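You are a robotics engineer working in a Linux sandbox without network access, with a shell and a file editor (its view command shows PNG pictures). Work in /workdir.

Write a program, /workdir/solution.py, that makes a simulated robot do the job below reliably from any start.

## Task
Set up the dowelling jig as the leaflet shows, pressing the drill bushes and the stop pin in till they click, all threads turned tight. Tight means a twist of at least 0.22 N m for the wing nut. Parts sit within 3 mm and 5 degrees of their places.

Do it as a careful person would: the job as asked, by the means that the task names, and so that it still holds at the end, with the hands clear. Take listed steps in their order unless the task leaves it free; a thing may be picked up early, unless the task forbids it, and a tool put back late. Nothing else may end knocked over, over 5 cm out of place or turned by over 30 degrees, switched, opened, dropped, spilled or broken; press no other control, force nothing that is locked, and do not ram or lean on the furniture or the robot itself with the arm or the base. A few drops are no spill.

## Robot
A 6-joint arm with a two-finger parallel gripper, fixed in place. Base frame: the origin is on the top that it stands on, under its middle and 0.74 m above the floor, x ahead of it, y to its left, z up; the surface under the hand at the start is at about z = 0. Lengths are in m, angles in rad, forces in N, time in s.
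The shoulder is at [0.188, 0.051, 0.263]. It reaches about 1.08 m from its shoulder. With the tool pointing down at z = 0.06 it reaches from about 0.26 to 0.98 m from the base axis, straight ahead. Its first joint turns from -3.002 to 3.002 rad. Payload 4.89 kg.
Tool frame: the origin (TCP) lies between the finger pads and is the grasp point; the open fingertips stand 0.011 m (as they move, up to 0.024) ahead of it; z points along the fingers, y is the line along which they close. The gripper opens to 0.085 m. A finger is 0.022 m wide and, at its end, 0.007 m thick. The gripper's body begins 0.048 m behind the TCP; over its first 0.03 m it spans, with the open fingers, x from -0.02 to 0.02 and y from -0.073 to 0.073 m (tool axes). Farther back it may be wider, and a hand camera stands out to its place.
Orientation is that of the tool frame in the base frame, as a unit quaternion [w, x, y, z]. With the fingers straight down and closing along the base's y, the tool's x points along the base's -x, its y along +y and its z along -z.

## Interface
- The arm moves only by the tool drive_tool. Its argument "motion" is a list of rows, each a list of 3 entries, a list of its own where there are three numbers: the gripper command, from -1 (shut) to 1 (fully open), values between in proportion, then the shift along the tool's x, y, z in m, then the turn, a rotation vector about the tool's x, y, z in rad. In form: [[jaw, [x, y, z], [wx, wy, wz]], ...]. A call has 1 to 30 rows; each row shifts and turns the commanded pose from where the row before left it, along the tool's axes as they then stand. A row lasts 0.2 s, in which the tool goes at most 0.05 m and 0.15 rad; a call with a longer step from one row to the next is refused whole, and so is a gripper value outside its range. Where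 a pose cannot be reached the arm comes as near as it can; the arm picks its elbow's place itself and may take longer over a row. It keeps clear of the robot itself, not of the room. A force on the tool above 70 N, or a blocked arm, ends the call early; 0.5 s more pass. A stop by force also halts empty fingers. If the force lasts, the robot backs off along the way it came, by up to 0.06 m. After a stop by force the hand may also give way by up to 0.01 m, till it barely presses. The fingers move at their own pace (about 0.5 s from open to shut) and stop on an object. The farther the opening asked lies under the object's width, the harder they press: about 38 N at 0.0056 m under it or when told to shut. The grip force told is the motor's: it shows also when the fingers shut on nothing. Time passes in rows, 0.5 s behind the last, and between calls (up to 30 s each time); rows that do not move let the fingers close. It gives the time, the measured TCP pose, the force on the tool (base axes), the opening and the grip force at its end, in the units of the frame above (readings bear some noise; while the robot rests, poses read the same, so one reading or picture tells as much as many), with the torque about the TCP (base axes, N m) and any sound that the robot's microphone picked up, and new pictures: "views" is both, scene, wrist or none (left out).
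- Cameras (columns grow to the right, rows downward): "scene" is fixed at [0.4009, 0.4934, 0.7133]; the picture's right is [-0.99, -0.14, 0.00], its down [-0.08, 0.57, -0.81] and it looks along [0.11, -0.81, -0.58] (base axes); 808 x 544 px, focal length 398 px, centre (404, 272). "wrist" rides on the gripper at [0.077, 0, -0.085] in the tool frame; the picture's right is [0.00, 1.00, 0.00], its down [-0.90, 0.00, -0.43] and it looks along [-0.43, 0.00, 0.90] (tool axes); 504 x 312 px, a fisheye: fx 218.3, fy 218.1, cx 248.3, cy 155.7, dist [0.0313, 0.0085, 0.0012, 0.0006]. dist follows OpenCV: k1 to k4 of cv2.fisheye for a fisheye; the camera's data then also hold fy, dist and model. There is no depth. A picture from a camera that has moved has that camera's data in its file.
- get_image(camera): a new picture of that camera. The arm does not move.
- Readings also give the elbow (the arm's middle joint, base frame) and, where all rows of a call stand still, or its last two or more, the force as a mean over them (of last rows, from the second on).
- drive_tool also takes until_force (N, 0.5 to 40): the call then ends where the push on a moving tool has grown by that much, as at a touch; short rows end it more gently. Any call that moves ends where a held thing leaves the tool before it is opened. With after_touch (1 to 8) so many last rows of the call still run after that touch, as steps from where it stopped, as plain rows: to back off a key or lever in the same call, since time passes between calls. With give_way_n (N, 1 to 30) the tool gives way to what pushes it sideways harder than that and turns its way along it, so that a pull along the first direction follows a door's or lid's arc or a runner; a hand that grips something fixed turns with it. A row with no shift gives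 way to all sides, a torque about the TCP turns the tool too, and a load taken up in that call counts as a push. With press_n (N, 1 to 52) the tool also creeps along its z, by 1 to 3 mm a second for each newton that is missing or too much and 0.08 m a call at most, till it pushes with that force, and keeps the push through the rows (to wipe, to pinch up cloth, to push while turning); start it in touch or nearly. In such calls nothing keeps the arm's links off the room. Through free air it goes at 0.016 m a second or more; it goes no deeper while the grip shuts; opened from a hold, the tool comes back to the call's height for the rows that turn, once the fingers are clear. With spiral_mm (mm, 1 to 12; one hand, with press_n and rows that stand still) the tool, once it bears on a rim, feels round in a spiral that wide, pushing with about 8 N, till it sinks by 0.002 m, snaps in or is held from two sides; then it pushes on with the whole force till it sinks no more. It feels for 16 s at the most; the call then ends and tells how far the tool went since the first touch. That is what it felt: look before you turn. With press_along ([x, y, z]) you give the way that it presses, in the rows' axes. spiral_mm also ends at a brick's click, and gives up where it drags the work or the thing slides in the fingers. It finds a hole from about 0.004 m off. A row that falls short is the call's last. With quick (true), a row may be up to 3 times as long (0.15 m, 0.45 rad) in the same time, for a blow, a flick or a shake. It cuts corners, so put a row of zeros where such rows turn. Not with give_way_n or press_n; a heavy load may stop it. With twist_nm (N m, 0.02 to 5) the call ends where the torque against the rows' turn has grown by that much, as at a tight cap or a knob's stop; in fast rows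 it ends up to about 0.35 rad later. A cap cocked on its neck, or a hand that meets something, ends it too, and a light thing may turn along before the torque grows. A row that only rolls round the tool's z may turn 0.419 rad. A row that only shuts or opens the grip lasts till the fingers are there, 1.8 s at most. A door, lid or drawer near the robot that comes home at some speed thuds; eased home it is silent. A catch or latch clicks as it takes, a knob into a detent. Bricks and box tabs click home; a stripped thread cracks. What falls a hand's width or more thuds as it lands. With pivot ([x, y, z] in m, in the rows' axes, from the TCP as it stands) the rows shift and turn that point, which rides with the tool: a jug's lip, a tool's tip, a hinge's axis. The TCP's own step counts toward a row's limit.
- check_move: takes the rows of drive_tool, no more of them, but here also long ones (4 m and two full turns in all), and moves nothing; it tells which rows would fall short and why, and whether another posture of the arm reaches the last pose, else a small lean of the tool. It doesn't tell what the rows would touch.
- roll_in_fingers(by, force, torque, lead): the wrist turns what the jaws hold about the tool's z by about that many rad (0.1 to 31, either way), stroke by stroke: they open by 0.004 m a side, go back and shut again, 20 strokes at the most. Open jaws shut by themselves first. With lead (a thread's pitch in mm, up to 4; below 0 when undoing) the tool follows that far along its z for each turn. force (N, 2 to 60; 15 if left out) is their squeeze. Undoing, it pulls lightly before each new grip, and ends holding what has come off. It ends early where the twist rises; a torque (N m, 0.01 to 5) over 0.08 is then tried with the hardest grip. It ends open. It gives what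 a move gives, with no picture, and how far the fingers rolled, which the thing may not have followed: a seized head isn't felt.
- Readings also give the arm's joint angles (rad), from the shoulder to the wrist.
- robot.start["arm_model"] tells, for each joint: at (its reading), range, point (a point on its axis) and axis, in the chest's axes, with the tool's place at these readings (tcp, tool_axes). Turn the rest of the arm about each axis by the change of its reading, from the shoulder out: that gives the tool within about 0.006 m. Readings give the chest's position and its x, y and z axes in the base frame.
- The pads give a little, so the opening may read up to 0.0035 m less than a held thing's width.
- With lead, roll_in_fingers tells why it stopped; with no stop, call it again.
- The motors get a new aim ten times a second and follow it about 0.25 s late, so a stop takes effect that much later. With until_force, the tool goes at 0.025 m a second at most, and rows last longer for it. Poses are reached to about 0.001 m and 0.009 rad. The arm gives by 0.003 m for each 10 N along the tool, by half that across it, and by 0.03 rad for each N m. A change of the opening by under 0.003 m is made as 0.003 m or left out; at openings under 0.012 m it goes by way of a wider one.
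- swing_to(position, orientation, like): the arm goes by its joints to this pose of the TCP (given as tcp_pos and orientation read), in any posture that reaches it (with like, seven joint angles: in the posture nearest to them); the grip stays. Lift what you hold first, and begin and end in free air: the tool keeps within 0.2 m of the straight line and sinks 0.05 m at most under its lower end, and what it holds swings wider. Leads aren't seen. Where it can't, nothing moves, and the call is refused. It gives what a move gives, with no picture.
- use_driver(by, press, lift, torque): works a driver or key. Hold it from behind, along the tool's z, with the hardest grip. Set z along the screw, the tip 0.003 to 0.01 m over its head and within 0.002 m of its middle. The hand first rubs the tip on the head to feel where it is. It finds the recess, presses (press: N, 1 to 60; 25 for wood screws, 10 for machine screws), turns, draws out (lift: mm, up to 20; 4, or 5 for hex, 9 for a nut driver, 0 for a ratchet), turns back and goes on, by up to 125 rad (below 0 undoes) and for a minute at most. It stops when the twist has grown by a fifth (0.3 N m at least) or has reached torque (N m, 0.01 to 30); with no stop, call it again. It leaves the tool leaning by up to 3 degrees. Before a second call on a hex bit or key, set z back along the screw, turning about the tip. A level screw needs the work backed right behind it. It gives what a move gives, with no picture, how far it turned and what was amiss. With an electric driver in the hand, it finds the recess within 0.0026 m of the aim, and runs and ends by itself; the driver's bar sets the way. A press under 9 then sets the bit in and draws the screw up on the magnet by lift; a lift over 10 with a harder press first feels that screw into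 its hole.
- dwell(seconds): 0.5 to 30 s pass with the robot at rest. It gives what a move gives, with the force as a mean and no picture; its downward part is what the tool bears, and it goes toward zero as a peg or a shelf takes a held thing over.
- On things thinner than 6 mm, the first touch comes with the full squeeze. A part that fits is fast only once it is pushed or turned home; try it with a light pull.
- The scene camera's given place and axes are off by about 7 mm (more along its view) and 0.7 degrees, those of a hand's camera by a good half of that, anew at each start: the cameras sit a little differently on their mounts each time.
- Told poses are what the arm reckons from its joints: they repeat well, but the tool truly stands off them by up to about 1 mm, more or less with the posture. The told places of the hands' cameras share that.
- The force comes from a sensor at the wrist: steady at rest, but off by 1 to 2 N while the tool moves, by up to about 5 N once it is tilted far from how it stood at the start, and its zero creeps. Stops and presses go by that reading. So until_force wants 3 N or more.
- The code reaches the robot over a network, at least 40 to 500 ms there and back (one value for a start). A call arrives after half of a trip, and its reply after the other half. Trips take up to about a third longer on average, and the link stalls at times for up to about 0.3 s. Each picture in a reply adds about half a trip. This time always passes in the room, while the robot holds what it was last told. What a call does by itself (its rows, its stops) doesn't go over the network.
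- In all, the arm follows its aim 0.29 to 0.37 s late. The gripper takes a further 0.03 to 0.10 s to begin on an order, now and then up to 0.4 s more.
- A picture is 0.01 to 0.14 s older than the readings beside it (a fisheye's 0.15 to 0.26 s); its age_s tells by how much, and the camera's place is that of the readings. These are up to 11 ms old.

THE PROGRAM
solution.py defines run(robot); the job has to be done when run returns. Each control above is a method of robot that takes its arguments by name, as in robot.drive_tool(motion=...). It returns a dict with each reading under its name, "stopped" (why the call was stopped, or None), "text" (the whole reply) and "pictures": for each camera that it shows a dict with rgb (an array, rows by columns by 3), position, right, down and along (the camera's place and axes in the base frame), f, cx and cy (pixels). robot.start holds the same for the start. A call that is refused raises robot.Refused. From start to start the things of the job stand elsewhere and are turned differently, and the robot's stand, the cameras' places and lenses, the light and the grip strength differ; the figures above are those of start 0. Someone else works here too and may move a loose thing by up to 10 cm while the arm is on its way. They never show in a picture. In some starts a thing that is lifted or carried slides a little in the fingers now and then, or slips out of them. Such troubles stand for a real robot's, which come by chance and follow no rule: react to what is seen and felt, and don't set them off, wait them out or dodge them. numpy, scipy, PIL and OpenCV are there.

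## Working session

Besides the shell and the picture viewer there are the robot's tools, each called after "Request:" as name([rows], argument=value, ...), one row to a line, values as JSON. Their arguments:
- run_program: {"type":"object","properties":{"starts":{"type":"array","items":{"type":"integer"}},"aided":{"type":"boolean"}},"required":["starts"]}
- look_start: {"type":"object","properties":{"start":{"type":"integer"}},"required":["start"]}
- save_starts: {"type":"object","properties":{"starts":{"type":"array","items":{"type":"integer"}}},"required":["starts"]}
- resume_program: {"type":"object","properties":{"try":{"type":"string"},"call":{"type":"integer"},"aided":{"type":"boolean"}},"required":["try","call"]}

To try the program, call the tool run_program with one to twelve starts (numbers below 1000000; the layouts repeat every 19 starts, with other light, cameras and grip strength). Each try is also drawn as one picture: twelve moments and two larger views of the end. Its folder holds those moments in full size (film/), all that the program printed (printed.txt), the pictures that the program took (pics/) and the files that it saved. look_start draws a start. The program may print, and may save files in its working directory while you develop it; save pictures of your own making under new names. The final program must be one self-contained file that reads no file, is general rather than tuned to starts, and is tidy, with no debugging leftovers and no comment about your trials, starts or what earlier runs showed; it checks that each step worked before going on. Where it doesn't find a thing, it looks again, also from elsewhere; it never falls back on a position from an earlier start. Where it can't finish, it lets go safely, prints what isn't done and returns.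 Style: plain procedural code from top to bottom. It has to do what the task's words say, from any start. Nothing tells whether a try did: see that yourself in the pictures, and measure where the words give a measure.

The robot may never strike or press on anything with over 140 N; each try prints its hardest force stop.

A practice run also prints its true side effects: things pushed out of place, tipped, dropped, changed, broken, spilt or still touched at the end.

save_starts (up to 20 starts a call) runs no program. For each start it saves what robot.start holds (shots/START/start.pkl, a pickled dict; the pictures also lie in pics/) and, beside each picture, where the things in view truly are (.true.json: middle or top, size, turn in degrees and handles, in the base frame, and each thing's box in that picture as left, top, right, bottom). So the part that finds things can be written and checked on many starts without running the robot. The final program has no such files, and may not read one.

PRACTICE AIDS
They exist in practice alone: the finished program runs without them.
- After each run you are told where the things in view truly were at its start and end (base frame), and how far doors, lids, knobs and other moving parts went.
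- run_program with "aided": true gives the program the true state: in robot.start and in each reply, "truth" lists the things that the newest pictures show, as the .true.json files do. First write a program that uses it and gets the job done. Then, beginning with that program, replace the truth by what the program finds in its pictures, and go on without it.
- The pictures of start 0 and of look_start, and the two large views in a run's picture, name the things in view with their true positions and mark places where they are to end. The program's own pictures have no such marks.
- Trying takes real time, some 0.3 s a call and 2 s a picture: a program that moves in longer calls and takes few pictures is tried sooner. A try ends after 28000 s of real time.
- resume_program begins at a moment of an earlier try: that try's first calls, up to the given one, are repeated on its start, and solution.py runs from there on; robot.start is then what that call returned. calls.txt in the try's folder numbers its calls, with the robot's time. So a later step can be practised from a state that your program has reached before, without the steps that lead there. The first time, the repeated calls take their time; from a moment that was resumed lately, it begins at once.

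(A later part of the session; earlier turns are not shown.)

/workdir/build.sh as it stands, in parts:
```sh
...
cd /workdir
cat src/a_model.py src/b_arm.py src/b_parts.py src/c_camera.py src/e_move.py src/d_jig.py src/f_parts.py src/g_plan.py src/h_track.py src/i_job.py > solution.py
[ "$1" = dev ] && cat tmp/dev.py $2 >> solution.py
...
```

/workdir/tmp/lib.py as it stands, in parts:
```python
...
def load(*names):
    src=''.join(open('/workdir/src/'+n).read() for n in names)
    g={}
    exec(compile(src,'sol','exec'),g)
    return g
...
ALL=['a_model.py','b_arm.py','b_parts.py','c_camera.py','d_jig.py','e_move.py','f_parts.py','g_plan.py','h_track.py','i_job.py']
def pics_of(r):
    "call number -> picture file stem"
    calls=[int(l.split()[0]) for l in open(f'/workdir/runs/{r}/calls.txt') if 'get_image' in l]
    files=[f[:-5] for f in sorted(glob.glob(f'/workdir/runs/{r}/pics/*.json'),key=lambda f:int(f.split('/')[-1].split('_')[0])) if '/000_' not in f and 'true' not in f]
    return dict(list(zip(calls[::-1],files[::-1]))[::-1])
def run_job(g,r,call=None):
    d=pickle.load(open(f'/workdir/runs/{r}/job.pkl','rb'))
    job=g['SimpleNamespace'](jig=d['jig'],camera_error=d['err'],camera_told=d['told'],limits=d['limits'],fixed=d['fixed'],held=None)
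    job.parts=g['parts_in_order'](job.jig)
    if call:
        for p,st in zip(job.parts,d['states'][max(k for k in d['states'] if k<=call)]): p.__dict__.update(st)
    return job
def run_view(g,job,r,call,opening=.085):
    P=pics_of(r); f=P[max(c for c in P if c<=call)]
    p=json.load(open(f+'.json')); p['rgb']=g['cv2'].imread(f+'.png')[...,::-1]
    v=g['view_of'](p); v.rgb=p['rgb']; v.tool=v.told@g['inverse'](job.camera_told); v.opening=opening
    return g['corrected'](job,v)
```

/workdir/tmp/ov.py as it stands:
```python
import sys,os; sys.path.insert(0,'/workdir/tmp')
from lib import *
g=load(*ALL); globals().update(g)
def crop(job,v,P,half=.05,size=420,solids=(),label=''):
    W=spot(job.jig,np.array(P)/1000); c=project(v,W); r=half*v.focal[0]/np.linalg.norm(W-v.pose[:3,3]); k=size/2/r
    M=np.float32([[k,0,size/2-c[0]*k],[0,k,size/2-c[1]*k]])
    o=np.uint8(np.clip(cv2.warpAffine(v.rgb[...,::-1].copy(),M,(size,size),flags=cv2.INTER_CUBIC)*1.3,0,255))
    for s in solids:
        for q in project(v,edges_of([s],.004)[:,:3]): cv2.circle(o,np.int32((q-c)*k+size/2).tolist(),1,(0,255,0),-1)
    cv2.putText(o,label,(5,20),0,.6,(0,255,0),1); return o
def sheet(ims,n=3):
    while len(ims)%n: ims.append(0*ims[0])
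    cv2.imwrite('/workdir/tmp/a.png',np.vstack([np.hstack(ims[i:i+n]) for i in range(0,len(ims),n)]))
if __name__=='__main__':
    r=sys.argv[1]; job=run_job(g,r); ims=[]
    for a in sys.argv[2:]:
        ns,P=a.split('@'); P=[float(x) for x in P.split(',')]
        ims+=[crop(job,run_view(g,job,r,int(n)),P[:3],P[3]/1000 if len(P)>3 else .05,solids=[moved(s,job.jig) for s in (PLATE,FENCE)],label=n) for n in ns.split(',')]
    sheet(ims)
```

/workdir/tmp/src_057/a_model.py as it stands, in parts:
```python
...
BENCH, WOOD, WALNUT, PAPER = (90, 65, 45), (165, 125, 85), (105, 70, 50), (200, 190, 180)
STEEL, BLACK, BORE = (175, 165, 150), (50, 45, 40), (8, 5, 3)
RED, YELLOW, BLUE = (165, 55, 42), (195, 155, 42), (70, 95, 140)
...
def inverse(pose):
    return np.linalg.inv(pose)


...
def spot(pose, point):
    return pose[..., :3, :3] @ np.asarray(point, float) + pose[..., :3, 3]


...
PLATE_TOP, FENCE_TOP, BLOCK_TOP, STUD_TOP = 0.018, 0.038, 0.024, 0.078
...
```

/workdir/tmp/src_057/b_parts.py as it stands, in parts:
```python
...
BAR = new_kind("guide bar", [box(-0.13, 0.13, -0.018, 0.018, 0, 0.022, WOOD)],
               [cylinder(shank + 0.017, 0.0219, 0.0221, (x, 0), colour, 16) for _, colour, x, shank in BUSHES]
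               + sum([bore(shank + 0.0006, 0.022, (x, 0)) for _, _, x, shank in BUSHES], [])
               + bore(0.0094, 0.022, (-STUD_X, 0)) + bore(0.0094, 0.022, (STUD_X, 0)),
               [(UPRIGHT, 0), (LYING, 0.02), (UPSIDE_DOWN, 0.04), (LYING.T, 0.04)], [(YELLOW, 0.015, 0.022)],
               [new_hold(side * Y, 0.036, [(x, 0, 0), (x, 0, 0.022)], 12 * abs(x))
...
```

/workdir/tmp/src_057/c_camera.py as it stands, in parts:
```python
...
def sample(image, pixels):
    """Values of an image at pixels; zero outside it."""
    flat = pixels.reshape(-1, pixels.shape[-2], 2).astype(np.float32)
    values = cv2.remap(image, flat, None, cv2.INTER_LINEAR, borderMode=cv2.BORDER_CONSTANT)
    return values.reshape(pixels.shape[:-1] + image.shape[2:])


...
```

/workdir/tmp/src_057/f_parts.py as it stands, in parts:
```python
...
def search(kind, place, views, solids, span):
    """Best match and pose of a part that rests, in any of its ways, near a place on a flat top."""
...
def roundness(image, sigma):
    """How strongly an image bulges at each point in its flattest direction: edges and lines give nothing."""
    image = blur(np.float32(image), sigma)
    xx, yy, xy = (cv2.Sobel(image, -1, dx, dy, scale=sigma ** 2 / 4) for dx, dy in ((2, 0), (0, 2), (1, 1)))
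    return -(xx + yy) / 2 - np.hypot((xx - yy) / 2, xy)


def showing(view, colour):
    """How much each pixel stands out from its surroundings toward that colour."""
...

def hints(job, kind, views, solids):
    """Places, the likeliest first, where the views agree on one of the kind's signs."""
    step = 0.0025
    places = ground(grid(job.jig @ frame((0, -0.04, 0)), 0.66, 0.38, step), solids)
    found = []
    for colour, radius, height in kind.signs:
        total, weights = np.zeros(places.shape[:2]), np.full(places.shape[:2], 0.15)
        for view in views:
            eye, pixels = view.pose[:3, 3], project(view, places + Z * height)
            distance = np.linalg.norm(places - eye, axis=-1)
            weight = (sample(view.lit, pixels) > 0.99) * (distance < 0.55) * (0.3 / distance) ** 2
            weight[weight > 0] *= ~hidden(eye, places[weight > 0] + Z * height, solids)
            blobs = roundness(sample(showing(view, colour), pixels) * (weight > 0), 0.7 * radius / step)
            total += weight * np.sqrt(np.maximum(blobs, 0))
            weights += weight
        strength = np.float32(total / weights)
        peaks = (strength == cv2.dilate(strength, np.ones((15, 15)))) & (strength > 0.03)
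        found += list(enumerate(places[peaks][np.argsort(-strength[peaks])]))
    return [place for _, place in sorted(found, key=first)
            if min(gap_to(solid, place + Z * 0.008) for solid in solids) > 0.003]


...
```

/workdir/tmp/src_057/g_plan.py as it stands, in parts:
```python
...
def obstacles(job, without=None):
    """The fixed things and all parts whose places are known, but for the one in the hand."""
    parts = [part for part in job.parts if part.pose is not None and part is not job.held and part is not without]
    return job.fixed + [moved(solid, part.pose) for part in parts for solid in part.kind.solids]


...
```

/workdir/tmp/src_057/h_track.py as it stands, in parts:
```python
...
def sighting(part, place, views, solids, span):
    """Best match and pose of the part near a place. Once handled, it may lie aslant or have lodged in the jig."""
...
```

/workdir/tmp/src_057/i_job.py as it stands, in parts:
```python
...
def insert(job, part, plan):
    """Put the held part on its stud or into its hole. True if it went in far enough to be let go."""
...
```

```bash
cd /workdir && nproc && python3 - <<'EOF'
p='src/f_parts.py'; s=open(p).read()
s=s.replace('''def hints(job, kind, views, solids):
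    """Places, the likeliest first, where the views agree on one of the kind's signs."""''','''def blobs(view, pixels, seen, colour, sigma):
    """How strongly a round patch shows at each of a grid's pixels: one of that colour or, with None, of any."""
    if colour is not None:
        return np.maximum(roundness(sample(showing(view, colour), pixels) * seen, sigma), 0)
    layers = [sign * layer for layer in cv2.split(sample(view.tone, pixels)) for sign in (1, -1)]
    return np.linalg.norm([np.maximum(roundness(layer, sigma), 0) for layer in layers], axis=0)


def hints(job, signs, views, solids):
    """Places, the likeliest first, where the views agree on one of the signs."""''')
s=s.replace("in kind.signs:","in signs:")
s=s.replace('''            blobs = roundness(sample(showing(view, colour), pixels) * (weight > 0), 0.7 * radius / step)
            total += weight * np.sqrt(np.maximum(blobs, 0))
''','''            total += weight * np.sqrt(blobs(view, pixels, weight > 0, colour, 0.7 * radius / step))
''')
open(p,'w').write(s)
EOF
cat > tmp/t_h.py <<'EOF'
import sys,re; sys.path.insert(0,'/workdir/tmp')
from lib import *
from multiprocessing import Pool
g=load(*ALL); globals().update(g); np.set_printoptions(precision=0,suppress=True); cv2.setNumThreads(1)
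def cases():
    out=[('057_start13300',163,'riser',np.array([.488,-.208,.032]))]
    for f in sorted(glob.glob('/workdir/runs/043*/log.txt')):
        r=f.split('/')[-2]; job=run_job(g,r); true=None
        for l in open(f):
            m=re.search(r'fell J\[(.*?)\].*err \[(.*?)\]',l)
            if m: true=spot(job.jig,np.array(m[1].split(),float)/1000)-np.array(m[2].split(),float)/1000
            if 'plan_grasp' in l: true=None
            m=re.search(r'candidates (.*) \d',l)
            if m and true is not None: out.append((r,int(l.split()[0]),m[1],true)); true=None
    return out
def one(c):
    r,call,name,true=c
    job=run_job(g,r,call if '043' in r else None)
    if '057' in r: job.parts[0].pose=job.parts[0].seat; job.parts[0].fitted=True
    ps=[p for p in job.parts if p.kind.name==name and not p.fitted]; part=([p for p in ps if p.in_hand is not None] or ps)[-1]
    if part.kind is BAR: return ''
    solids=obstacles(job,part); views=[run_view(g,job,r,k) for k in [k for k in pics_of(r) if k<=call][-3:]]
    def rank(signs):
        d=[i for i,h in enumerate(hints(job,signs,views,solids)) if np.linalg.norm((h-true)[:2])<.018]
        return d[0] if d else -1
    return '%s %4d %-12s %-20s old %3d  any %s'%(r,call,name,spot(inverse(job.jig),true)*1000,rank(part.kind.signs),[rank([(None,a,.012)]) for a in (.008,.011,.014)])
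if __name__=='__main__':
    with Pool(4) as p:
        for l in p.imap(one,cases()): print(l)
EOF
OMP_NUM_THREADS=1 OPENBLAS_NUM_THREADS=1 timeout 560 python3 tmp/t_h.py
```

```text
2
057_start13300  163 riser        [62. 30. 32.]        old  25  any [13, 6, 3]
043_start7600  132 riser        [-159.  146.   14.]  old  34  any [12, 9, 7]
043_start7600  261 riser        [-111.   24.   30.]  old  24  any [-1, -1, -1]
043_start7600  655 wing nut     [-306. -122.   11.]  old   0  any [3, 2, 1]
043_start7600  970 red bush     [-319. -302.   12.]  old  -1  any [1, 1, 1]
043_start7600 1512 stop pin     [-130.  107.    9.]  old   0  any [8, 7, 5]
043_start7601  291 wing nut     [-185.   50.   11.]  old   0  any [4, 4, 4]
043_start7601  457 wing nut     [-320. -198.   11.]  old   0  any [1, 1, 1]
043_start7601  625 red bush     [367. -91.  10.]     old   0  any [0, 0, 0]
043_start7601  800 blue bush    [197.  48. 143.]     old  -1  any [-1, -1, -1]
043_start7601  940 stop pin     [ 215. -128.    9.]  old   0  any [4, 8, 7]
043_start7603  333 wing nut     [ -12. -175.    8.]  old   3  any [16, 13, 14]
043_start7603  553 wing nut     [-353.    5.   11.]  old   1  any [1, 2, 2]
043_start7603  715 red bush     [277.  46.  10.]     old   0  any [0, 0, 0]
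043_start7603  812 yellow bush  [  74. -101.  106.]  old 106  any [218, 176, 220]
043_start7603 1048 stop pin     [ 136. -135.    9.]  old   0  any [6, 5, 1]
043_start7606  468 wing nut     [ -73. -154.    8.]  old   3  any [10, 9, 7]
043_start7606  843 red bush     [229. -46.  40.]     old   1  any [3, 2, 1]
043_start7606 1064 yellow bush  [ -6. -87.  11.]     old   0  any [1, 2, 1]
043_start7606 1213 blue bush    [  49. -141.   16.]  old   2  any [4, 2, 1]
043_start7607  216 riser        [-293.  -13.   73.]  old  -1  any [99, 112, 79]
043_start7607  355 wing nut     [-213.   57.    9.]  old   0  any [6, 4, 7]
043_start7607  553 wing nut     [ -40. -119.    8.]  old   2  any [12, 12, 8]
043_start7607  797 red bush     [ -11. -131.   10.]  old   0  any [1, 1, 0]
043_start7607  950 yellow bush  [90. 55. 34.]        old   0  any [-1, 7, 3]
043_start7607 1268 stop pin     [-46. -36.  37.]     old   2  any [-1, -1, 0]
043_start7608  301 wing nut     [-109.  -15.   27.]  old   2  any [8, 9, 14]
043_start7608  639 wing nut     [-206. -166.    9.]  old   1  any [4, 4, 7]
043_start7608  847 red bush     [182. -30.  10.]     old   0  any [1, 0, 0]
043_start7608 1067 yellow bush  [ 201. -104.   11.]  old   0  any [0, 0, 0]
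043_start7608 1243 stop pin     [279. -79.  71.]     old  37  any [-1, -1, -1]
043_start7610  133 riser        [-33. -79.  14.]     old  35  any [9, 8, 8]
043_start7610  383 riser        [52. 19. 32.]        old  13  any [6, 4, 0]
043_start7610  502 wing nut     [-251.  -47.   11.]  old   0  any [5, 4, 4]
043_start7610  680 wing nut     [42. 55. 31.]        old  10  any [9, -1, -1]
043_start7610 1750 red bush     [161. 105.  10.]     old   0  any [1, 1, 1]
043_start7610 1930 blue bush    [ 48. 148.  16.]     old   0  any [1, 0, 0]
043_start7610 2028 stop pin     [ -78. -112.    9.]  old   0  any [7, 9, 12]
043_start7612  129 riser        [-210.  -36.   12.]  old  -1  any [-1, -1, -1]
043_start7612  223 riser        [-180.   16.   12.]  old   0  any [7, 8, 8]
043_start7612  345 wing nut     [-161. -134.    8.]  old   3  any [14, 15, 11]
043_start7612  988 stop pin     [ 310. -145.    9.]  old   0  any [3, 6, 3]
043_start7613  163 riser        [-151. -164.   14.]  old 136  any [13, 10, 5]
043_start7613  347 riser        [-130. -179.   12.]  old   0  any [15, 15, 10]
043_start7613  474 wing nut     [-151. -196.    9.]  old   0  any [5, 6, 5]
043_start7613  686 wing nut     [-247.   22.   11.]  old   0  any [14, 12, 10]
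043_start7613 1003 blue bush    [205.  64.  16.]     old   0  any [6, 1, 1]
043_start7613 1137 stop pin     [109. -82.   9.]     old   0  any [6, 4, 6]
043_start7614  298 wing nut     [-33.  -7.  26.]     old 136  any [-1, 28, -1]
043_start7614  503 wing nut     [-246. -103.    8.]  old   1  any [19, 16, 16]
043_start7614  704 red bush     [  34. -196.   10.]  old   0  any [0, 0, 0]
043_start7614  801 yellow bush  [-86. 143.  11.]     old   0  any [5, 0, 0]
043_start7614  898 blue bush    [151.  89. 104.]     old  -1  any [-1, -1, -1]
043_start7614 1031 stop pin     [ 101. -173.    9.]  old   0  any [6, -1, -1]
043_start7616  203 riser        [-110.   24.   30.]  old  -1  any [-1, -1, -1]
043_start7618  478 wing nut     [-110.   24.   75.]  old  -1  any [-1, -1, -1]
043_start7618  721 red bush     [ 17. -90.  10.]     old   0  any [1, 0, 0]
043_start7618  826 yellow bush  [ 34. 165.  11.]     old   0  any [0, 0, 2]
```

```bash
cd /workdir && sed -e "s/if part.kind is BAR: return ''/if part.kind is not RISER: return ''/" -e "s/\[rank(\[(None,a,.012)\]) for a in (.008,.011,.014)\]/[rank([s]) for s in ((None,.014,.016),(None,.017,.016),(WALNUT,.011,.016),(WALNUT,.014,.016),(WALNUT,.014,.022),(RED,.014,.016),(RED,.011,.022))]/" tmp/t_h.py > tmp/t_h2.py; OMP_NUM_THREADS=1 OPENBLAS_NUM_THREADS=1 timeout 560 python3 tmp/t_h2.py | grep .; python3 tmp/ov.py 043_start7614 288,293,298@-33,-7,26 && cp tmp/a.png tmp/a1.png; python3 tmp/ov.py 043_start7610 670,675,680@42,55,31; python3 -c "
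import cv2,numpy as np
cv2.imwrite('tmp/a.png',np.vstack([cv2.imread('tmp/a1.png'),cv2.imread('tmp/a.png')]))"
```

```text
057_start13300  163 riser        [62. 30. 32.]        old  25  any [3, 2, -1, -1, -1, 2, 2]
043_start7600  132 riser        [-159.  146.   14.]  old  34  any [7, 6, 2, 2, 1, 1, 1]
043_start7600  261 riser        [-111.   24.   30.]  old  24  any [-1, -1, -1, -1, -1, -1, -1]
043_start7607  216 riser        [-293.  -13.   73.]  old  -1  any [79, 75, -1, -1, -1, 40, 36]
043_start7610  133 riser        [-33. -79.  14.]     old  35  any [10, 12, 2, 2, 2, 2, 2]
043_start7610  383 riser        [52. 19. 32.]        old  13  any [0, 0, -1, -1, -1, 1, 1]
043_start7612  129 riser        [-210.  -36.   12.]  old  -1  any [-1, -1, 3, 3, 3, -1, 10]
043_start7612  223 riser        [-180.   16.   12.]  old   0  any [7, 4, 0, 0, 0, 0, 1]
043_start7613  163 riser        [-151. -164.   14.]  old 136  any [6, 4, 1, 1, 1, 3, 2]
043_start7613  347 riser        [-130. -179.   12.]  old   0  any [10, 10, 2, 2, 2, 16, 12]
043_start7616  203 riser        [-110.   24.   30.]  old  -1  any [-1, -1, -1, -1, -1, -1, -1]
```

View /workdir/tmp/a.png

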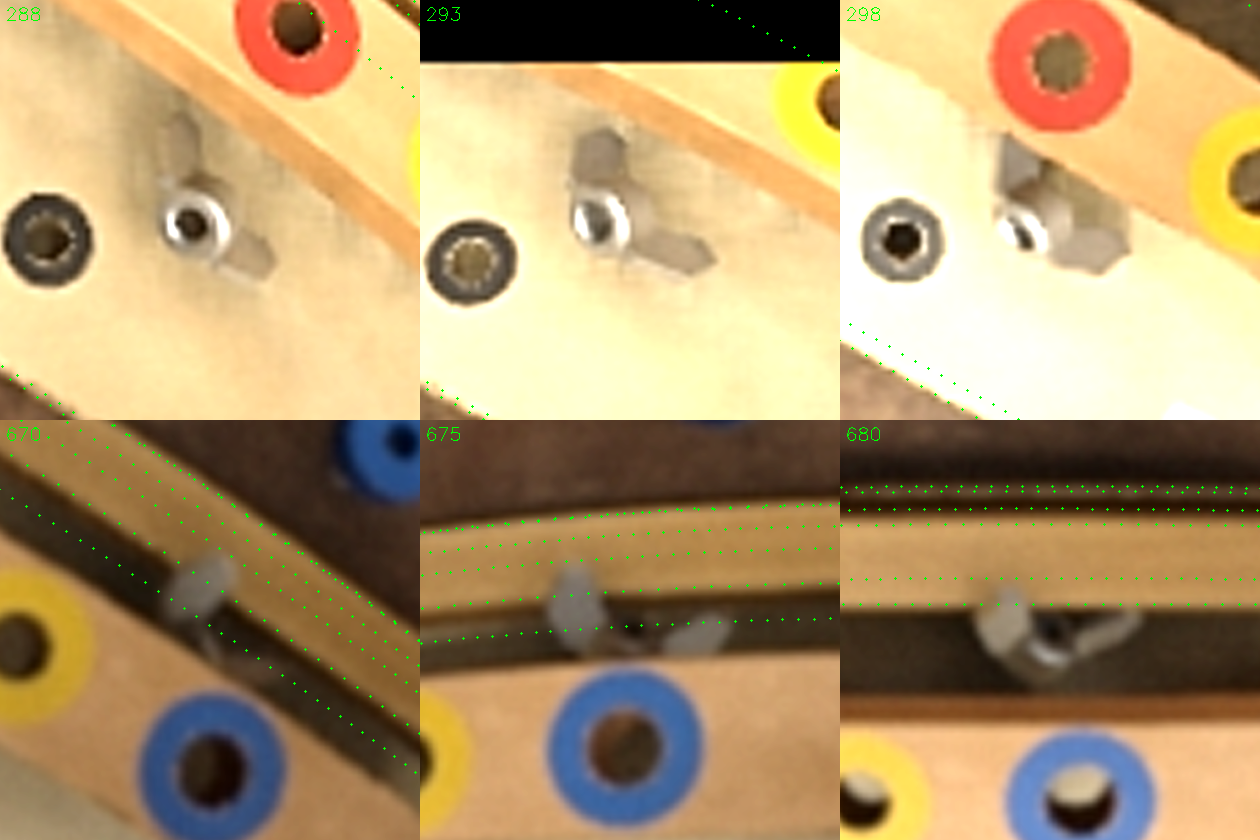

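```bash
cd /workdir && cat > tmp/t_h3.py <<'EOF'
import sys,re; sys.path.insert(0,'/workdir/tmp')
from lib import *
from multiprocessing import Pool
g=load(*ALL); globals().update(g); np.set_printoptions(precision=0,suppress=True); cv2.setNumThreads(1)
C=[('057_start13300',163,'riser',(62,30,32)),('043_start7610',383,'riser',(52,19,32)),('043_start7614',298,'wing nut',(-33,-7,26)),('043_start7608',301,'wing nut',(-109,-15,27)),
('043_start7610',680,'wing nut',(42,55,31)),('043_start7607',1268,'stop pin',(-46,-36,37)),('051_start11407',855,'stop pin',(-56,-12,27)),('051_start11407',870,'stop pin',(-56,-12,27)),('051_start11407',619,'stop pin',(-60,-33,35)),('043_start7607',950,'yellow bush',(90,55,34))]
def one(c):
    r,call,name,true=c
    job=run_job(g,r,call if '057' not in r else None); true=spot(job.jig,np.array(true)/1000)
    if '057' in r: job.parts[0].pose=job.parts[0].seat; job.parts[0].fitted=True
    ps=[p for p in job.parts if p.kind.name==name and not p.fitted]; part=([p for p in ps if p.in_hand is not None] or ps)[-1]
    solids=obstacles(job,part); views=[run_view(g,job,r,k) for k in [k for k in pics_of(r) if k<=call][-3:]]
    def rank(signs):
        d=[i for i,h in enumerate(hints(job,signs,views,solids)) if np.linalg.norm((h-true)[:2])<.018]
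        return d[0] if d else -1
    out='%s %4d %-12s old %3d  %s'%(r,call,name,rank(part.kind.signs),[rank([s]) for s in ((BLUE,.012,.009),(BLUE,.008,.009),(BLACK,.012,.009),(None,.014,.014),(None,.005,.014),(BORE,.004,.014))])
    for col in (WOOD,(178,155,118),(200,175,130),(225,200,150)):
        solids[0].colour=col
        s,p=sighting(part,np.r_[true[:2],PLATE_TOP],views,solids,.012)
        out+='\n      %s %.2f %s'%(col,s,None if p is None else (spot(p,part.kind.middle)-true)*1000)
    return out
if __name__=='__main__':
    with Pool(2) as p:
        for l in p.imap(one,C): print(l)
EOF
OMP_NUM_THREADS=1 OPENBLAS_NUM_THREADS=1 timeout 570 python3 tmp/t_h3.py
```

```text
057_start13300  163 riser        old  25  [-1, -1, -1, 3, 14, 15]
      (165, 125, 85) 0.53 [ 0. -0.  0.]
      (178, 155, 118) 0.54 [ 0. -0.  0.]
      (200, 175, 130) 0.51 [ 0. -0.  0.]
      (225, 200, 150) 0.49 [ 0. -0.  0.]
043_start7610  383 riser        old  13  [-1, -1, -1, 0, 5, 12]
      (165, 125, 85) 0.52 [-1. -0.  0.]
      (178, 155, 118) 0.54 [-1. -0.  0.]
      (200, 175, 130) 0.51 [-1. -0.  0.]
      (225, 200, 150) 0.49 [-1. -0.  0.]
043_start7614  298 wing nut     old 136  [8, 9, 3, -1, 14, 0]
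      (165, 125, 85) 0.18 [ 9. -7. 10.]
      (178, 155, 118) 0.20 [-10.  -1.   1.]
      (200, 175, 130) 0.20 [2. 1. 1.]
      (225, 200, 150) 0.22 [ 3. -2.  1.]
043_start7608  301 wing nut     old   2  [2, 3, 1, 15, -1, 14]
      (165, 125, 85) 0.53 [ 1. -0.  0.]
      (178, 155, 118) 0.57 [ 1. -1.  0.]
      (200, 175, 130) 0.49 [ 0. -0.  0.]
      (225, 200, 150) 0.37 [0. 0. 0.]
043_start7610  680 wing nut     old  10  [-1, -1, -1, -1, 8, 3]
      (165, 125, 85) 0.39 [-0.  0.  1.]
      (178, 155, 118) 0.28 [ 0. -0.  0.]
      (200, 175, 130) 0.25 [0. 0. 0.]
      (225, 200, 150) 0.25 [ 4. 10. 38.]
043_start7607 1268 stop pin     old   2  [-1, -1, 1, 0, -1, -1]
      (165, 125, 85) 0.33 [-14.   3. -15.]
      (178, 155, 118) 0.37 [-14.   3. -14.]
      (200, 175, 130) 0.37 [-14.   3. -14.]
      (225, 200, 150) 0.34 [-14.   3. -14.]
051_start11407  855 stop pin     old   3  [3, 2, 1, 9, 6, 0]
      (165, 125, 85) 0.41 [0. 1. 0.]
      (178, 155, 118) 0.42 [0. 1. 0.]
      (200, 175, 130) 0.38 [0. 1. 0.]
      (225, 200, 150) 0.33 [0. 0. 0.]
051_start11407  870 stop pin     old   2  [4, 2, 1, 1, 2, 0]
      (165, 125, 85) 0.34 [0. 1. 0.]
      (178, 155, 118) 0.35 [0. 0. 0.]
      (200, 175, 130) 0.33 [0. 0. 0.]
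      (225, 200, 150) 0.30 [ 0. -0.  0.]
051_start11407  619 stop pin     old   7  [-1, -1, 3, 0, 12, 2]
      (165, 125, 85) 0.28 [-1. -3. -1.]
      (178, 155, 118) 0.33 [-2. -2. -1.]
      (200, 175, 130) 0.32 [-2. -2. -1.]
      (225, 200, 150) 0.31 [-2. -2. -1.]
043_start7607  950 yellow bush  old   0  [11, 5, -1, 3, -1, -1]
      (165, 125, 85) 0.31 [-2.  5. -4.]
      (178, 155, 118) 0.31 [-1.  5. -4.]
      (200, 175, 130) 0.30 [-2.  5. -4.]
      (225, 200, 150) 0.30 [-1.  6. -4.]
```

```bash
cd /workdir && md5sum solution.py && diff -r src tmp/src_057; wc -l src/*
```

```text
830a912d4098efe26a6d99748a35fcb3  solution.py
diff -r src/f_parts.py tmp/src_057/f_parts.py
126,135c126,127
< def blobs(view, pixels, seen, colour, sigma):
<     """How strongly a round patch shows at each of a grid's pixels: one of that colour or, with None, of any."""
<     if colour is not None:
<         return np.maximum(roundness(sample(showing(view, colour), pixels) * seen, sigma), 0)
<     layers = [sign * layer for layer in cv2.split(sample(view.tone, pixels)) for sign in (1, -1)]
<     return np.linalg.norm([np.maximum(roundness(layer, sigma), 0) for layer in layers], axis=0)
< 
< 
< def hints(job, signs, views, solids):
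<     """Places, the likeliest first, where the views agree on one of the signs."""
---
> def hints(job, kind, views, solids):
>     """Places, the likeliest first, where the views agree on one of the kind's signs."""
139c131
<     for colour, radius, height in signs:
---
>     for colour, radius, height in kind.signs:
146c138,139
<             total += weight * np.sqrt(blobs(view, pixels, weight > 0, colour, 0.7 * radius / step))
---
>             blobs = roundness(sample(showing(view, colour), pixels) * (weight > 0), 0.7 * radius / step)
>             total += weight * np.sqrt(np.maximum(blobs, 0))
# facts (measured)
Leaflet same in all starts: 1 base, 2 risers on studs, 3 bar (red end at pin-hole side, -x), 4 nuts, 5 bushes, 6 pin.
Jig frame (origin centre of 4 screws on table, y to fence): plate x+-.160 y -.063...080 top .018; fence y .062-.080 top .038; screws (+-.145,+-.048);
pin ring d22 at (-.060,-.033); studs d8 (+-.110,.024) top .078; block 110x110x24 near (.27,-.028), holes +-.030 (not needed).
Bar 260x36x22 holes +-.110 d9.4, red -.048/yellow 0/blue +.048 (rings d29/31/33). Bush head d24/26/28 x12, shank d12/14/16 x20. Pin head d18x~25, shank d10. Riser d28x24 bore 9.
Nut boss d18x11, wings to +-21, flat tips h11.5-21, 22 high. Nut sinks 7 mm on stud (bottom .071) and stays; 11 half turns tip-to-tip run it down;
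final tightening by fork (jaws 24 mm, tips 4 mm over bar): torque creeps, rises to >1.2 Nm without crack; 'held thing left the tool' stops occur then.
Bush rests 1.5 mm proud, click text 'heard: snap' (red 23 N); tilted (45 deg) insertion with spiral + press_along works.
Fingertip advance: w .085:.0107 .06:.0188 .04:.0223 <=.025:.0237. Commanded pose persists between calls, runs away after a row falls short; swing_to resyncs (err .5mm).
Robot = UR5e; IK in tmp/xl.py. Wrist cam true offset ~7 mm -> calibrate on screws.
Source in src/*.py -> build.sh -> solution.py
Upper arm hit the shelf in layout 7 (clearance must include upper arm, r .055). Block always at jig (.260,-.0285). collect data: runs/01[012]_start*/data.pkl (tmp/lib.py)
src/f_parts.py: contour matcher (search/refine/hints) works offline on all 19 layouts (tmp/t_fit.py, t_sur.py); false nuts at leaflet corners.
Build: ./build.sh dev (adds tmp/dev.py logging harness) / ./build.sh (final). src: a_model b_arm b_parts c_camera e_move d_jig f_parts g_plan h_track i_job
Nut set down lying rolls onto one wing (21 deg); disturbed nut tips to 122 deg. -> stage nuts upright. tmp/crop.py RUN n,n@x,y,z crops wrist pics (jig mm).
python3 mkres.py RUN@CALL ... [extra.py] builds a resume version (states saved at each locate)
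016/017 (resumes of starts 4, 0) completed whole job. Pin rests 5 mm proud before click. In-hand vision unreliable (dropped). ./pl.sh RUN = short log. resume calls run sequentially.
018: both failures = block mis-mapped (fixed by limiting search). Coarse jig search OK on 57 scene pics. tmp/src_018 = backup.
021 (aided 20,22,24-33): 10/12 done; 28 (nut behind fence) and 30 (nut 16 deg skew on stud) failed; 32 pin tilted 6 deg did not click at 52 N. 12 starts = ~100 min real.
rough_plate (colour, scene+wrist) OK on 77 shots (tmp/t_j2.py)
plate goes to y=.087 (ledge behind fence). tmp/ov.py RUN call,call@x,y,z[,half] crops by CALL number; lib.run_job/run_view
harness now logs to log.txt in the try folder (pl.sh reads it). Added: escape legs under shelf, lifted clearance, drag_free, straighten, nut yaw search.
023-027 resumes: boss hold, straighten, nut yaw search, drag_free (nuts) all work. Next: aided 1140+layout, then final unaided.
028 (aided 1140+layout): 8/12. fails: 1155, 1156 (yellow bush lost), 1149 (nut behind fence), 1151 (nut on stud not run down)
029-031: wing hold works (layouts 9, 11). sighting() = height scan for handled parts.
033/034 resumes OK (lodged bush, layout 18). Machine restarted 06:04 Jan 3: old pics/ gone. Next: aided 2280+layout
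  145 src/a_model.py
  125 src/b_arm.py
  132 src/b_parts.py
   47 src/c_camera.py
  174 src/d_jig.py
  226 src/e_move.py
  175 src/f_parts.py
  112 src/g_plan.py
  163 src/h_track.py
  368 src/i_job.py
 1667 total
```

```bash
cd /workdir && cat src/f_parts.py src/h_track.py
```

```text
# ---------------------------------------------------------------- finding the loose parts

def in_sight(view, centre, radius, solids):
    """Those solids that may stand before or behind a ball in this view."""
    eye = view.pose[:3, 3]
    ray = eye + np.arange(0, np.linalg.norm(centre - eye) + 0.1, 0.01)[:, None] * unit(centre - eye)
    return [solid for solid in solids + view.hand if gap_to(solid, ray).min() < radius + 0.01]


def probes(kind, pose, view, scene):
    """Pairs of points, in the part's frame, to both sides of each edge that the view shows, and their due contrast."""
    eye, edges = view.pose[:3, 3], kind.edges
    sight = unit(spot(inverse(pose), eye) - edges[:, :3])
    facing = np.einsum("nij,nj->ni", edges[:, 6:12].reshape(-1, 2, 3), sight) > 0
    sharp = (edges[:, 6:9] * edges[:, 9:12]).sum(1) < 0.5
    shown = (facing[:, 0] != facing[:, 1]) | (facing.all(1) & sharp)
    edges, sight, facing = edges[shown], sight[shown], facing[shown]
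    across = np.cross(edges[:, 3:6], sight)
    length = np.minimum(np.linalg.norm(across, axis=1), 0.004)
    across = unit(across) * np.sign((across * (edges[:, 6:9] + edges[:, 9:12])).sum(1))[:, None]
    reach = 1.3 * np.linalg.norm(eye - spot(pose, kind.middle)) / view.focal[0]
    pairs = edges[:, :3] + reach * np.array([-across, across])
    solids = [moved(solid, pose) for solid in kind.looks] + scene
    points = apply(pose, pairs.reshape(-1, 3))
    number, share, normal = (value.reshape((2, -1) + value.shape[1:]) for value in first_hit(eye, points, solids))
    tones = tone([solid.colour for solid in solids] + [BENCH])[number]
    tones[..., 0] -= 0.5 * (1 - np.maximum(normal[..., 2], 0))
    due = tones[0] - tones[1]
    covered = (share < 0.98) & (number != edges[:, 12])
    keep = (number[0] == edges[:, 12]) & ~covered[1] & (sample(view.lit, project(view, points))
                                                       .reshape(2, -1).min(0) > 0.99)
    weight = length * np.minimum(np.linalg.norm(due, axis=1) / 0.4, 1) * keep
    return pairs[:, weight > 0], due[weight > 0], weight[weight > 0]


def match(kind, poses, views, sets):
    """How well the pictures show the due contrasts at each pose, from -1 to 1; hidden edges count as unseen."""
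    total, weights = np.zeros(len(poses)), 0.8 * kind.radius * len(views)
    for view, (pairs, due, weight) in zip(views, sets):
        if len(weight):
            tones = sample(view.tone, project(view, apply(poses, pairs.reshape(-1, 3))))
            seen = tones[:, :len(weight)] - tones[:, len(weight):]
            size = np.linalg.norm(due, axis=1)
            total += ((seen * due).sum(-1) / np.sqrt((seen ** 2).sum(-1) + (0.6 * size) ** 2)) @ (weight / size)
            weights += weight.sum()
    return total / weights


def nudged(pose, centre, moves):
    """The pose after moves (shift and turn about the centre, six numbers each)."""
    return frame(centre + moves[..., :3], turn(moves[..., 3:])) @ shifted(pose, -centre)


def refine(kind, pose, views, solids, freedom):
    """Match and pose after a search along the rows of `freedom`, each a shift and turn of the size expected."""
    scenes = [in_sight(view, spot(pose, kind.middle), kind.radius, solids) for view in views]
    draws = np.random.default_rng(0).normal(size=(8, 40 * len(freedom), len(freedom)))
    for draw, scale in zip(draws, (1, 0.8, 0.6, 0.45, 0.3, 0.2, 0.14, 0.1)):
        sets = [probes(kind, pose, view, scene) for view, scene in zip(views, scenes)]
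        moves = np.vstack([np.zeros(6), scale * draw @ freedom])
        scores = match(kind, nudged(pose, spot(pose, kind.middle), moves), views, sets)
        pose = nudged(pose, spot(pose, kind.middle), moves[np.argsort(-scores)[:4]].mean(0))
    return match(kind, pose[None], views, sets)[0], pose


def on_flat(kind, size):
    """The freedom of a part that rests on a flat top."""
    return np.diag([size, size, 0, 0, 0, size / kind.radius])[[0, 1, 5]]


def in_air(kind, size):
    return np.diag([size] * 3 + [size / kind.radius] * 3)


def search(kind, place, views, solids, span):
    """Best match and pose of a part that rests, in any of its ways, near a place on a flat top."""
    scenes = [in_sight(view, place, kind.radius + span, solids) for view in views]
    step = 0.007 * min(np.linalg.norm(view.pose[:3, 3] - place) for view in views) + 0.0003
    shifts = grid(np.eye(4), span, span, step).reshape(-1, 3)
    shifts = frame(shifts[np.linalg.norm(shifts, axis=1) <= span + step])
    found = [(0, None)]
    in_hole = [(frame(-Z * kind.shank), 0)] if kind.shank and place[2] > 0.01 else []
    for resting, doubt in in_hole + kind.rests:
        round_about = abs(resting[2, 2]) > 0.99 and kind not in (NUT, BAR)
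        count = 1 if round_about else 96 if kind is BAR else 20
        best = []
        for yaw in np.arange(count) * 2 * np.pi / count:
            pose = frame(place, about(Z, yaw)) @ resting
            sets = [probes(kind, pose, view, scene) for view, scene in zip(views, scenes)]
            scores = match(kind, shifts @ pose, views, sets)
            best.append((scores.max(), shifts[scores.argmax()] @ pose))
        score, pose = refine(kind, max(best, key=first)[1], views, solids, on_flat(kind, step))
        body = apply(pose, kind.hull)
        if min(gap_to(solid, body[body[:, 2] > place[2] + 0.003]).min() for solid in solids) > -0.004:
            found.append((score - doubt, pose))
    return max(found, key=first)


def ground(points, solids):
    """The points lowered onto the low solid or the bench beneath them."""
    heights = np.zeros(points.shape[:-1])
    for solid in solids:
        top = solid.corners[:, 2].max()
        if top < 0.07 and np.ptp(solid.corners[:, :2], axis=0).max() > 0.1:
            under = gap_to(solid, points * (1, 1, 0) + Z * (top - 0.003)) < 0
            heights[under] = np.maximum(heights[under], top)
    return points * (1, 1, 0) + heights[..., None] * Z


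def roundness(image, sigma):
    """How strongly an image bulges at each point in its flattest direction: edges and lines give nothing."""
    image = blur(np.float32(image), sigma)
    xx, yy, xy = (cv2.Sobel(image, -1, dx, dy, scale=sigma ** 2 / 4) for dx, dy in ((2, 0), (0, 2), (1, 1)))
    return -(xx + yy) / 2 - np.hypot((xx - yy) / 2, xy)


def showing(view, colour):
    """How much each pixel stands out from its surroundings toward that colour."""
    due = unit(tone(colour) - tone(BENCH))
    levels = np.uint8(np.clip(40 * (view.tone - tone(BENCH)) + 128, 0, 255))
    seen = (np.float32(levels) - cv2.medianBlur(levels, 45)) / 40
    along = seen @ due
    return np.maximum(along - 0.5 * np.linalg.norm(seen - along[..., None] * due, axis=-1), 0)


def blobs(view, pixels, seen, colour, sigma):
    """How strongly a round patch shows at each of a grid's pixels: one of that colour or, with None, of any."""
    if colour is not None:
        return np.maximum(roundness(sample(showing(view, colour), pixels) * seen, sigma), 0)
    layers = [sign * layer for layer in cv2.split(sample(view.tone, pixels)) for sign in (1, -1)]
    return np.linalg.norm([np.maximum(roundness(layer, sigma), 0) for layer in layers], axis=0)


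def hints(job, signs, views, solids):
    """Places, the likeliest first, where the views agree on one of the signs."""
    step = 0.0025
    places = ground(grid(job.jig @ frame((0, -0.04, 0)), 0.66, 0.38, step), solids)
    found = []
    for colour, radius, height in signs:
        total, weights = np.zeros(places.shape[:2]), np.full(places.shape[:2], 0.15)
        for view in views:
            eye, pixels = view.pose[:3, 3], project(view, places + Z * height)
            distance = np.linalg.norm(places - eye, axis=-1)
            weight = (sample(view.lit, pixels) > 0.99) * (distance < 0.55) * (0.3 / distance) ** 2
            weight[weight > 0] *= ~hidden(eye, places[weight > 0] + Z * height, solids)
            total += weight * np.sqrt(blobs(view, pixels, weight > 0, colour, 0.7 * radius / step))
            weights += weight
        strength = np.float32(total / weights)
        peaks = (strength == cv2.dilate(strength, np.ones((15, 15)))) & (strength > 0.03)
        found += list(enumerate(places[peaks][np.argsort(-strength[peaks])]))
    return [place for _, place in sorted(found, key=first)
            if min(gap_to(solid, place + Z * 0.008) for solid in solids) > 0.003]


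def by_rings(place, views):
    """Poses of the guide bar over a place, at several rolls, that put its painted rings where those colours show."""
    def strength(colour, points):
        return np.prod([sample(blur(showing(view, colour), 7), project(view, points)) for view in views], 0).ravel()

    points = grid(frame(place * (1, 1, 0)), 0.03, 0.03, 0.001).reshape(-1, 1, 3) + np.arange(100)[:, None] * Z / 1000
    middle = points.reshape(-1, 3)[strength(YELLOW, points).argmax()]
    axes = about(Z, np.radians(np.arange(360)))[:, None] @ about(Y, np.radians(np.arange(-25, 26)))
    along = BUSH_X * axes[..., 0]
    best = axes.reshape(-1, 3, 3)[(strength(RED, middle - along) * strength(BLUE, middle + along)).argmax()]
    return frame(middle, best @ about(X, np.linspace(-0.9, 0.9, 7))) @ frame(-Z * BAR.height)


def best_views(views, place, solids, count):
    """The nearest views that show the place."""
    place = place + Z * 0.02
    views = [view for view in views if sample(view.lit, project(view, place[None]))[0] > 0.99
             and not hidden(view.pose[:3, 3], place, solids)[0]]
    return sorted(views, key=lambda view: np.linalg.norm(view.pose[:3, 3] - place))[:count]


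# ---------------------------------------------------------------- keeping track of the parts

FAINT, SURE = 0.24, 0.36
AROUND = [(-0.07, -0.04, 0), (0.07, -0.04, 0), (0, 0.07, 0)]
SURVEYS = [(0.34, [(-0.39, -0.2), (-0.39, 0.1), (-0.13, 0.11), (-0.13, -0.2), (0.13, -0.2), (0.13, 0.11),
                   (0.39, 0.1), (0.39, -0.2)]),
           (0.26, [(x, y) for x in (0.52, 0.26, 0, -0.26, -0.52) for y in (-0.27, -0.06, 0.12)])]


def middle_of(part):
    return spot(part.pose, part.kind.middle)


def survey(job, distance, places):
    """Pictures from above of places on the bench."""
    views = [look(job, place + Z * 0.015, distance) for place in ground(np.array(places), job.fixed)]
    return [view for view in views if view]


def bench_survey(job, number):
    distance, places = SURVEYS[number]
    return survey(job, distance, [spot(job.jig, (x, y, 0)) for x, y in places])


def at_any_angle(kind, pose, views, solids):
    """Match and pose of a part that may lean on something. Its x axis is made level where its shape allows."""
    for size in (0.005, 0.002):
        score, pose = refine(kind, pose, views, solids, in_air(kind, size))
    body = apply(pose, kind.hull[kind.hull[:, 2] > kind.shank - 0.001])
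    if min(gap_to(solid, body).min() for solid in solids) < -0.006:
        return 0, None
    if len(kind.alike) > 2:
        pose = pose @ frame(axes=about(Z, np.arctan2(-pose[2, 0], pose[2, 1])))
    return score - 0.04, pose


def sighting(part, place, views, solids, span):
    """Best match and pose of the part near a place. Once handled, it may lie aslant or have lodged in the jig."""
    kind, guesses = part.kind, []
    found = search(kind, place, views, solids, span)
    if found[0] < SURE and part.in_hand is not None:
        if kind is BAR:
            guesses = by_rings(place, views)
        elif place[2] > 0.01:
            guesses = [max((search(kind, np.r_[place[:2], height], views, solids, span)
                            for height in np.linspace(PLATE_TOP, BAR_TOP, 7)), key=first)[1]]
    return max([found] + [at_any_angle(kind, pose, views, solids) for pose in guesses if pose is not None], key=first)


def candidates(job, part, views):
    """Poses, the likeliest first, where these views may show the part."""
    kind, solids, found = part.kind, obstacles(job, part), []
    for place in hints(job, kind, views, solids)[:3 if kind is BAR else 7 * len(kind.signs) + 2]:
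        near = best_views(views, place, solids, 3)
        if near:
            found.append(sighting(part, place, near, solids, 0.008 if kind is BAR else 0.018))
            if found[-1][0] > 0.5:
                break
    return [pose for score, pose in sorted(found, key=first, reverse=True) if score > FAINT]


def close_look(job, part, place, views, along=None):
    """One more picture of a place: slanted so that the hand's shadow falls aside, or low along a level line."""
    toward = unit((job.tool[:3, 3] - place) * (1, 1, 0) + 0.001 * X)
    aside = 0.45 * toward if along is None else np.copysign(0.9, along @ toward) * along
    view = look(job, place, 0.25 if part.kind is BAR else 0.18, Z + aside, unlike=views)
    return views + [view] if view else views


def inspect(job, part, pose):
    """Match, pose and pictures from close looks where the part is thought to be.

    A part that seems to lie aslant gets a further look from the side.
    """
    kind, solids, views, along = part.kind, obstacles(job, part), [], None
    middle = spot(pose, kind.middle)
    place = ground(middle, solids)
    for count in (1, 2, 3):
        views = close_look(job, part, np.maximum(middle, place + Z * 0.012), views, along)
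        score, found = sighting(part, place, views, solids, 0.006 if kind is BAR else 0.012) if views else (0, None)
        if views and count > 1 and score < SURE:
            score, found = max((score, found), at_any_angle(kind, pose if found is None else found, views, solids),
                               key=first)
        if score < min(0.1 * count, FAINT):
            return 0, None, []
        if count > 1 and np.abs(found[2, :3]).max() < 0.999:
            along = found[:3, np.abs(found[2, :3]).argmin()]
        elif count > 1 and score > SURE:
            break
    return score, found, views


def likely_poses(job, part, last):
    """Where to look for a part: where it was, then near there, then all over the bench."""
    if last is not None:
        yield last
        part.pose = None
        near = apply(frame(spot(last, part.kind.middle), job.jig[:3, :3]), AROUND)
        yield from candidates(job, part, survey(job, 0.27, near))[:3]
    for number in range(len(SURVEYS)):
        yield from candidates(job, part, bench_survey(job, number))[:3]


def locate(job, part):
    """Find the part and measure its pose; one left in its hole is felt for later. False if it shows nowhere."""
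    if part.pose is not None and part.in_hand is not None:
        near_seat = np.linalg.norm((middle_of(part) - part.seat[:3, 3])[:2]) < 0.02
        if on_seat(part) if part.kind.shank else near_seat and measure_on_seat(job, part):
            return True
    best = FAINT, None, []
    for pose in likely_poses(job, part, part.pose):
        best = max(best, inspect(job, part, pose), key=first)
        if best[0] > SURE:
            break
    _, part.pose, part.views = best
    return part.pose is not None


def check_neighbours(job, part):
    """Find again any loose part near this one that the last pictures no longer show in its place."""
    for other in job.parts:
        if other is not part and not other.fitted and other.pose is not None:
            solids = obstacles(job, other)
            views = best_views(part.views, middle_of(other), solids, 3)
            if views and np.linalg.norm(middle_of(other) - middle_of(part)) < 0.15 + other.kind.radius:
                if refine(other.kind, other.pose, views, solids, on_flat(other.kind, 0.001))[0] < FAINT:
                    locate(job, other)


def map_parts(job):
    """Give every part a first pose, so that the hand can keep clear of them all."""
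    views = list(job.views) + bench_survey(job, 0)
    order = [BAR] + BUSH_KINDS + [NUT, PIN, RISER]
    for part in sorted(job.parts, key=lambda part: [kind is part.kind for kind in order].index(True)):
        part.pose = next(iter(candidates(job, part, views)), None)
    for part in job.parts:
        if part.pose is None:
            locate(job, part)


def on_seat(part):
    """Whether the part's known pose is on its stud or in its hole."""
    off = inverse(part.seat) @ part.pose @ part.kind.alike
    near = (np.hypot(off[:, 0, 3], off[:, 1, 3]) < 0.004) & (off[:, 2, 3] < 0.012) & (off[:, 2, 2] > 0.98)
    return bool((near & (off[:, 0, 0] > 0.99)).any() if part.kind is BAR else near.any())


def measure_on_seat(job, part):
    """Whether the part shows on its stud; its pose then has the height and turn that it shows."""
    kind, solids, views = part.kind, obstacles(job, part), [snap(job)]
    freedom = np.diag([0.0004, 0.0004, 0.002, 0, 0, 0.15 if kind is NUT else 0.002])[[0, 1, 2, 5]]
    guesses = [part.seat @ frame(Z * height, about(Z, yaw)) for height in (0, 0.006, 0.012)
               for yaw in np.arange(8 if kind is NUT else 1) * np.pi / 8]
    for count in (1, 2, 3):
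        score, pose = max((refine(kind, guess, views, solids, freedom) for guess in guesses), key=first)
        if score > (SURE if count == 1 else FAINT):
            part.pose, part.views = pose, views
            return True
        if count < 3:
            views = close_look(job, part, spot(part.seat, Z * (kind.height + 0.008)), views)
    return False
```

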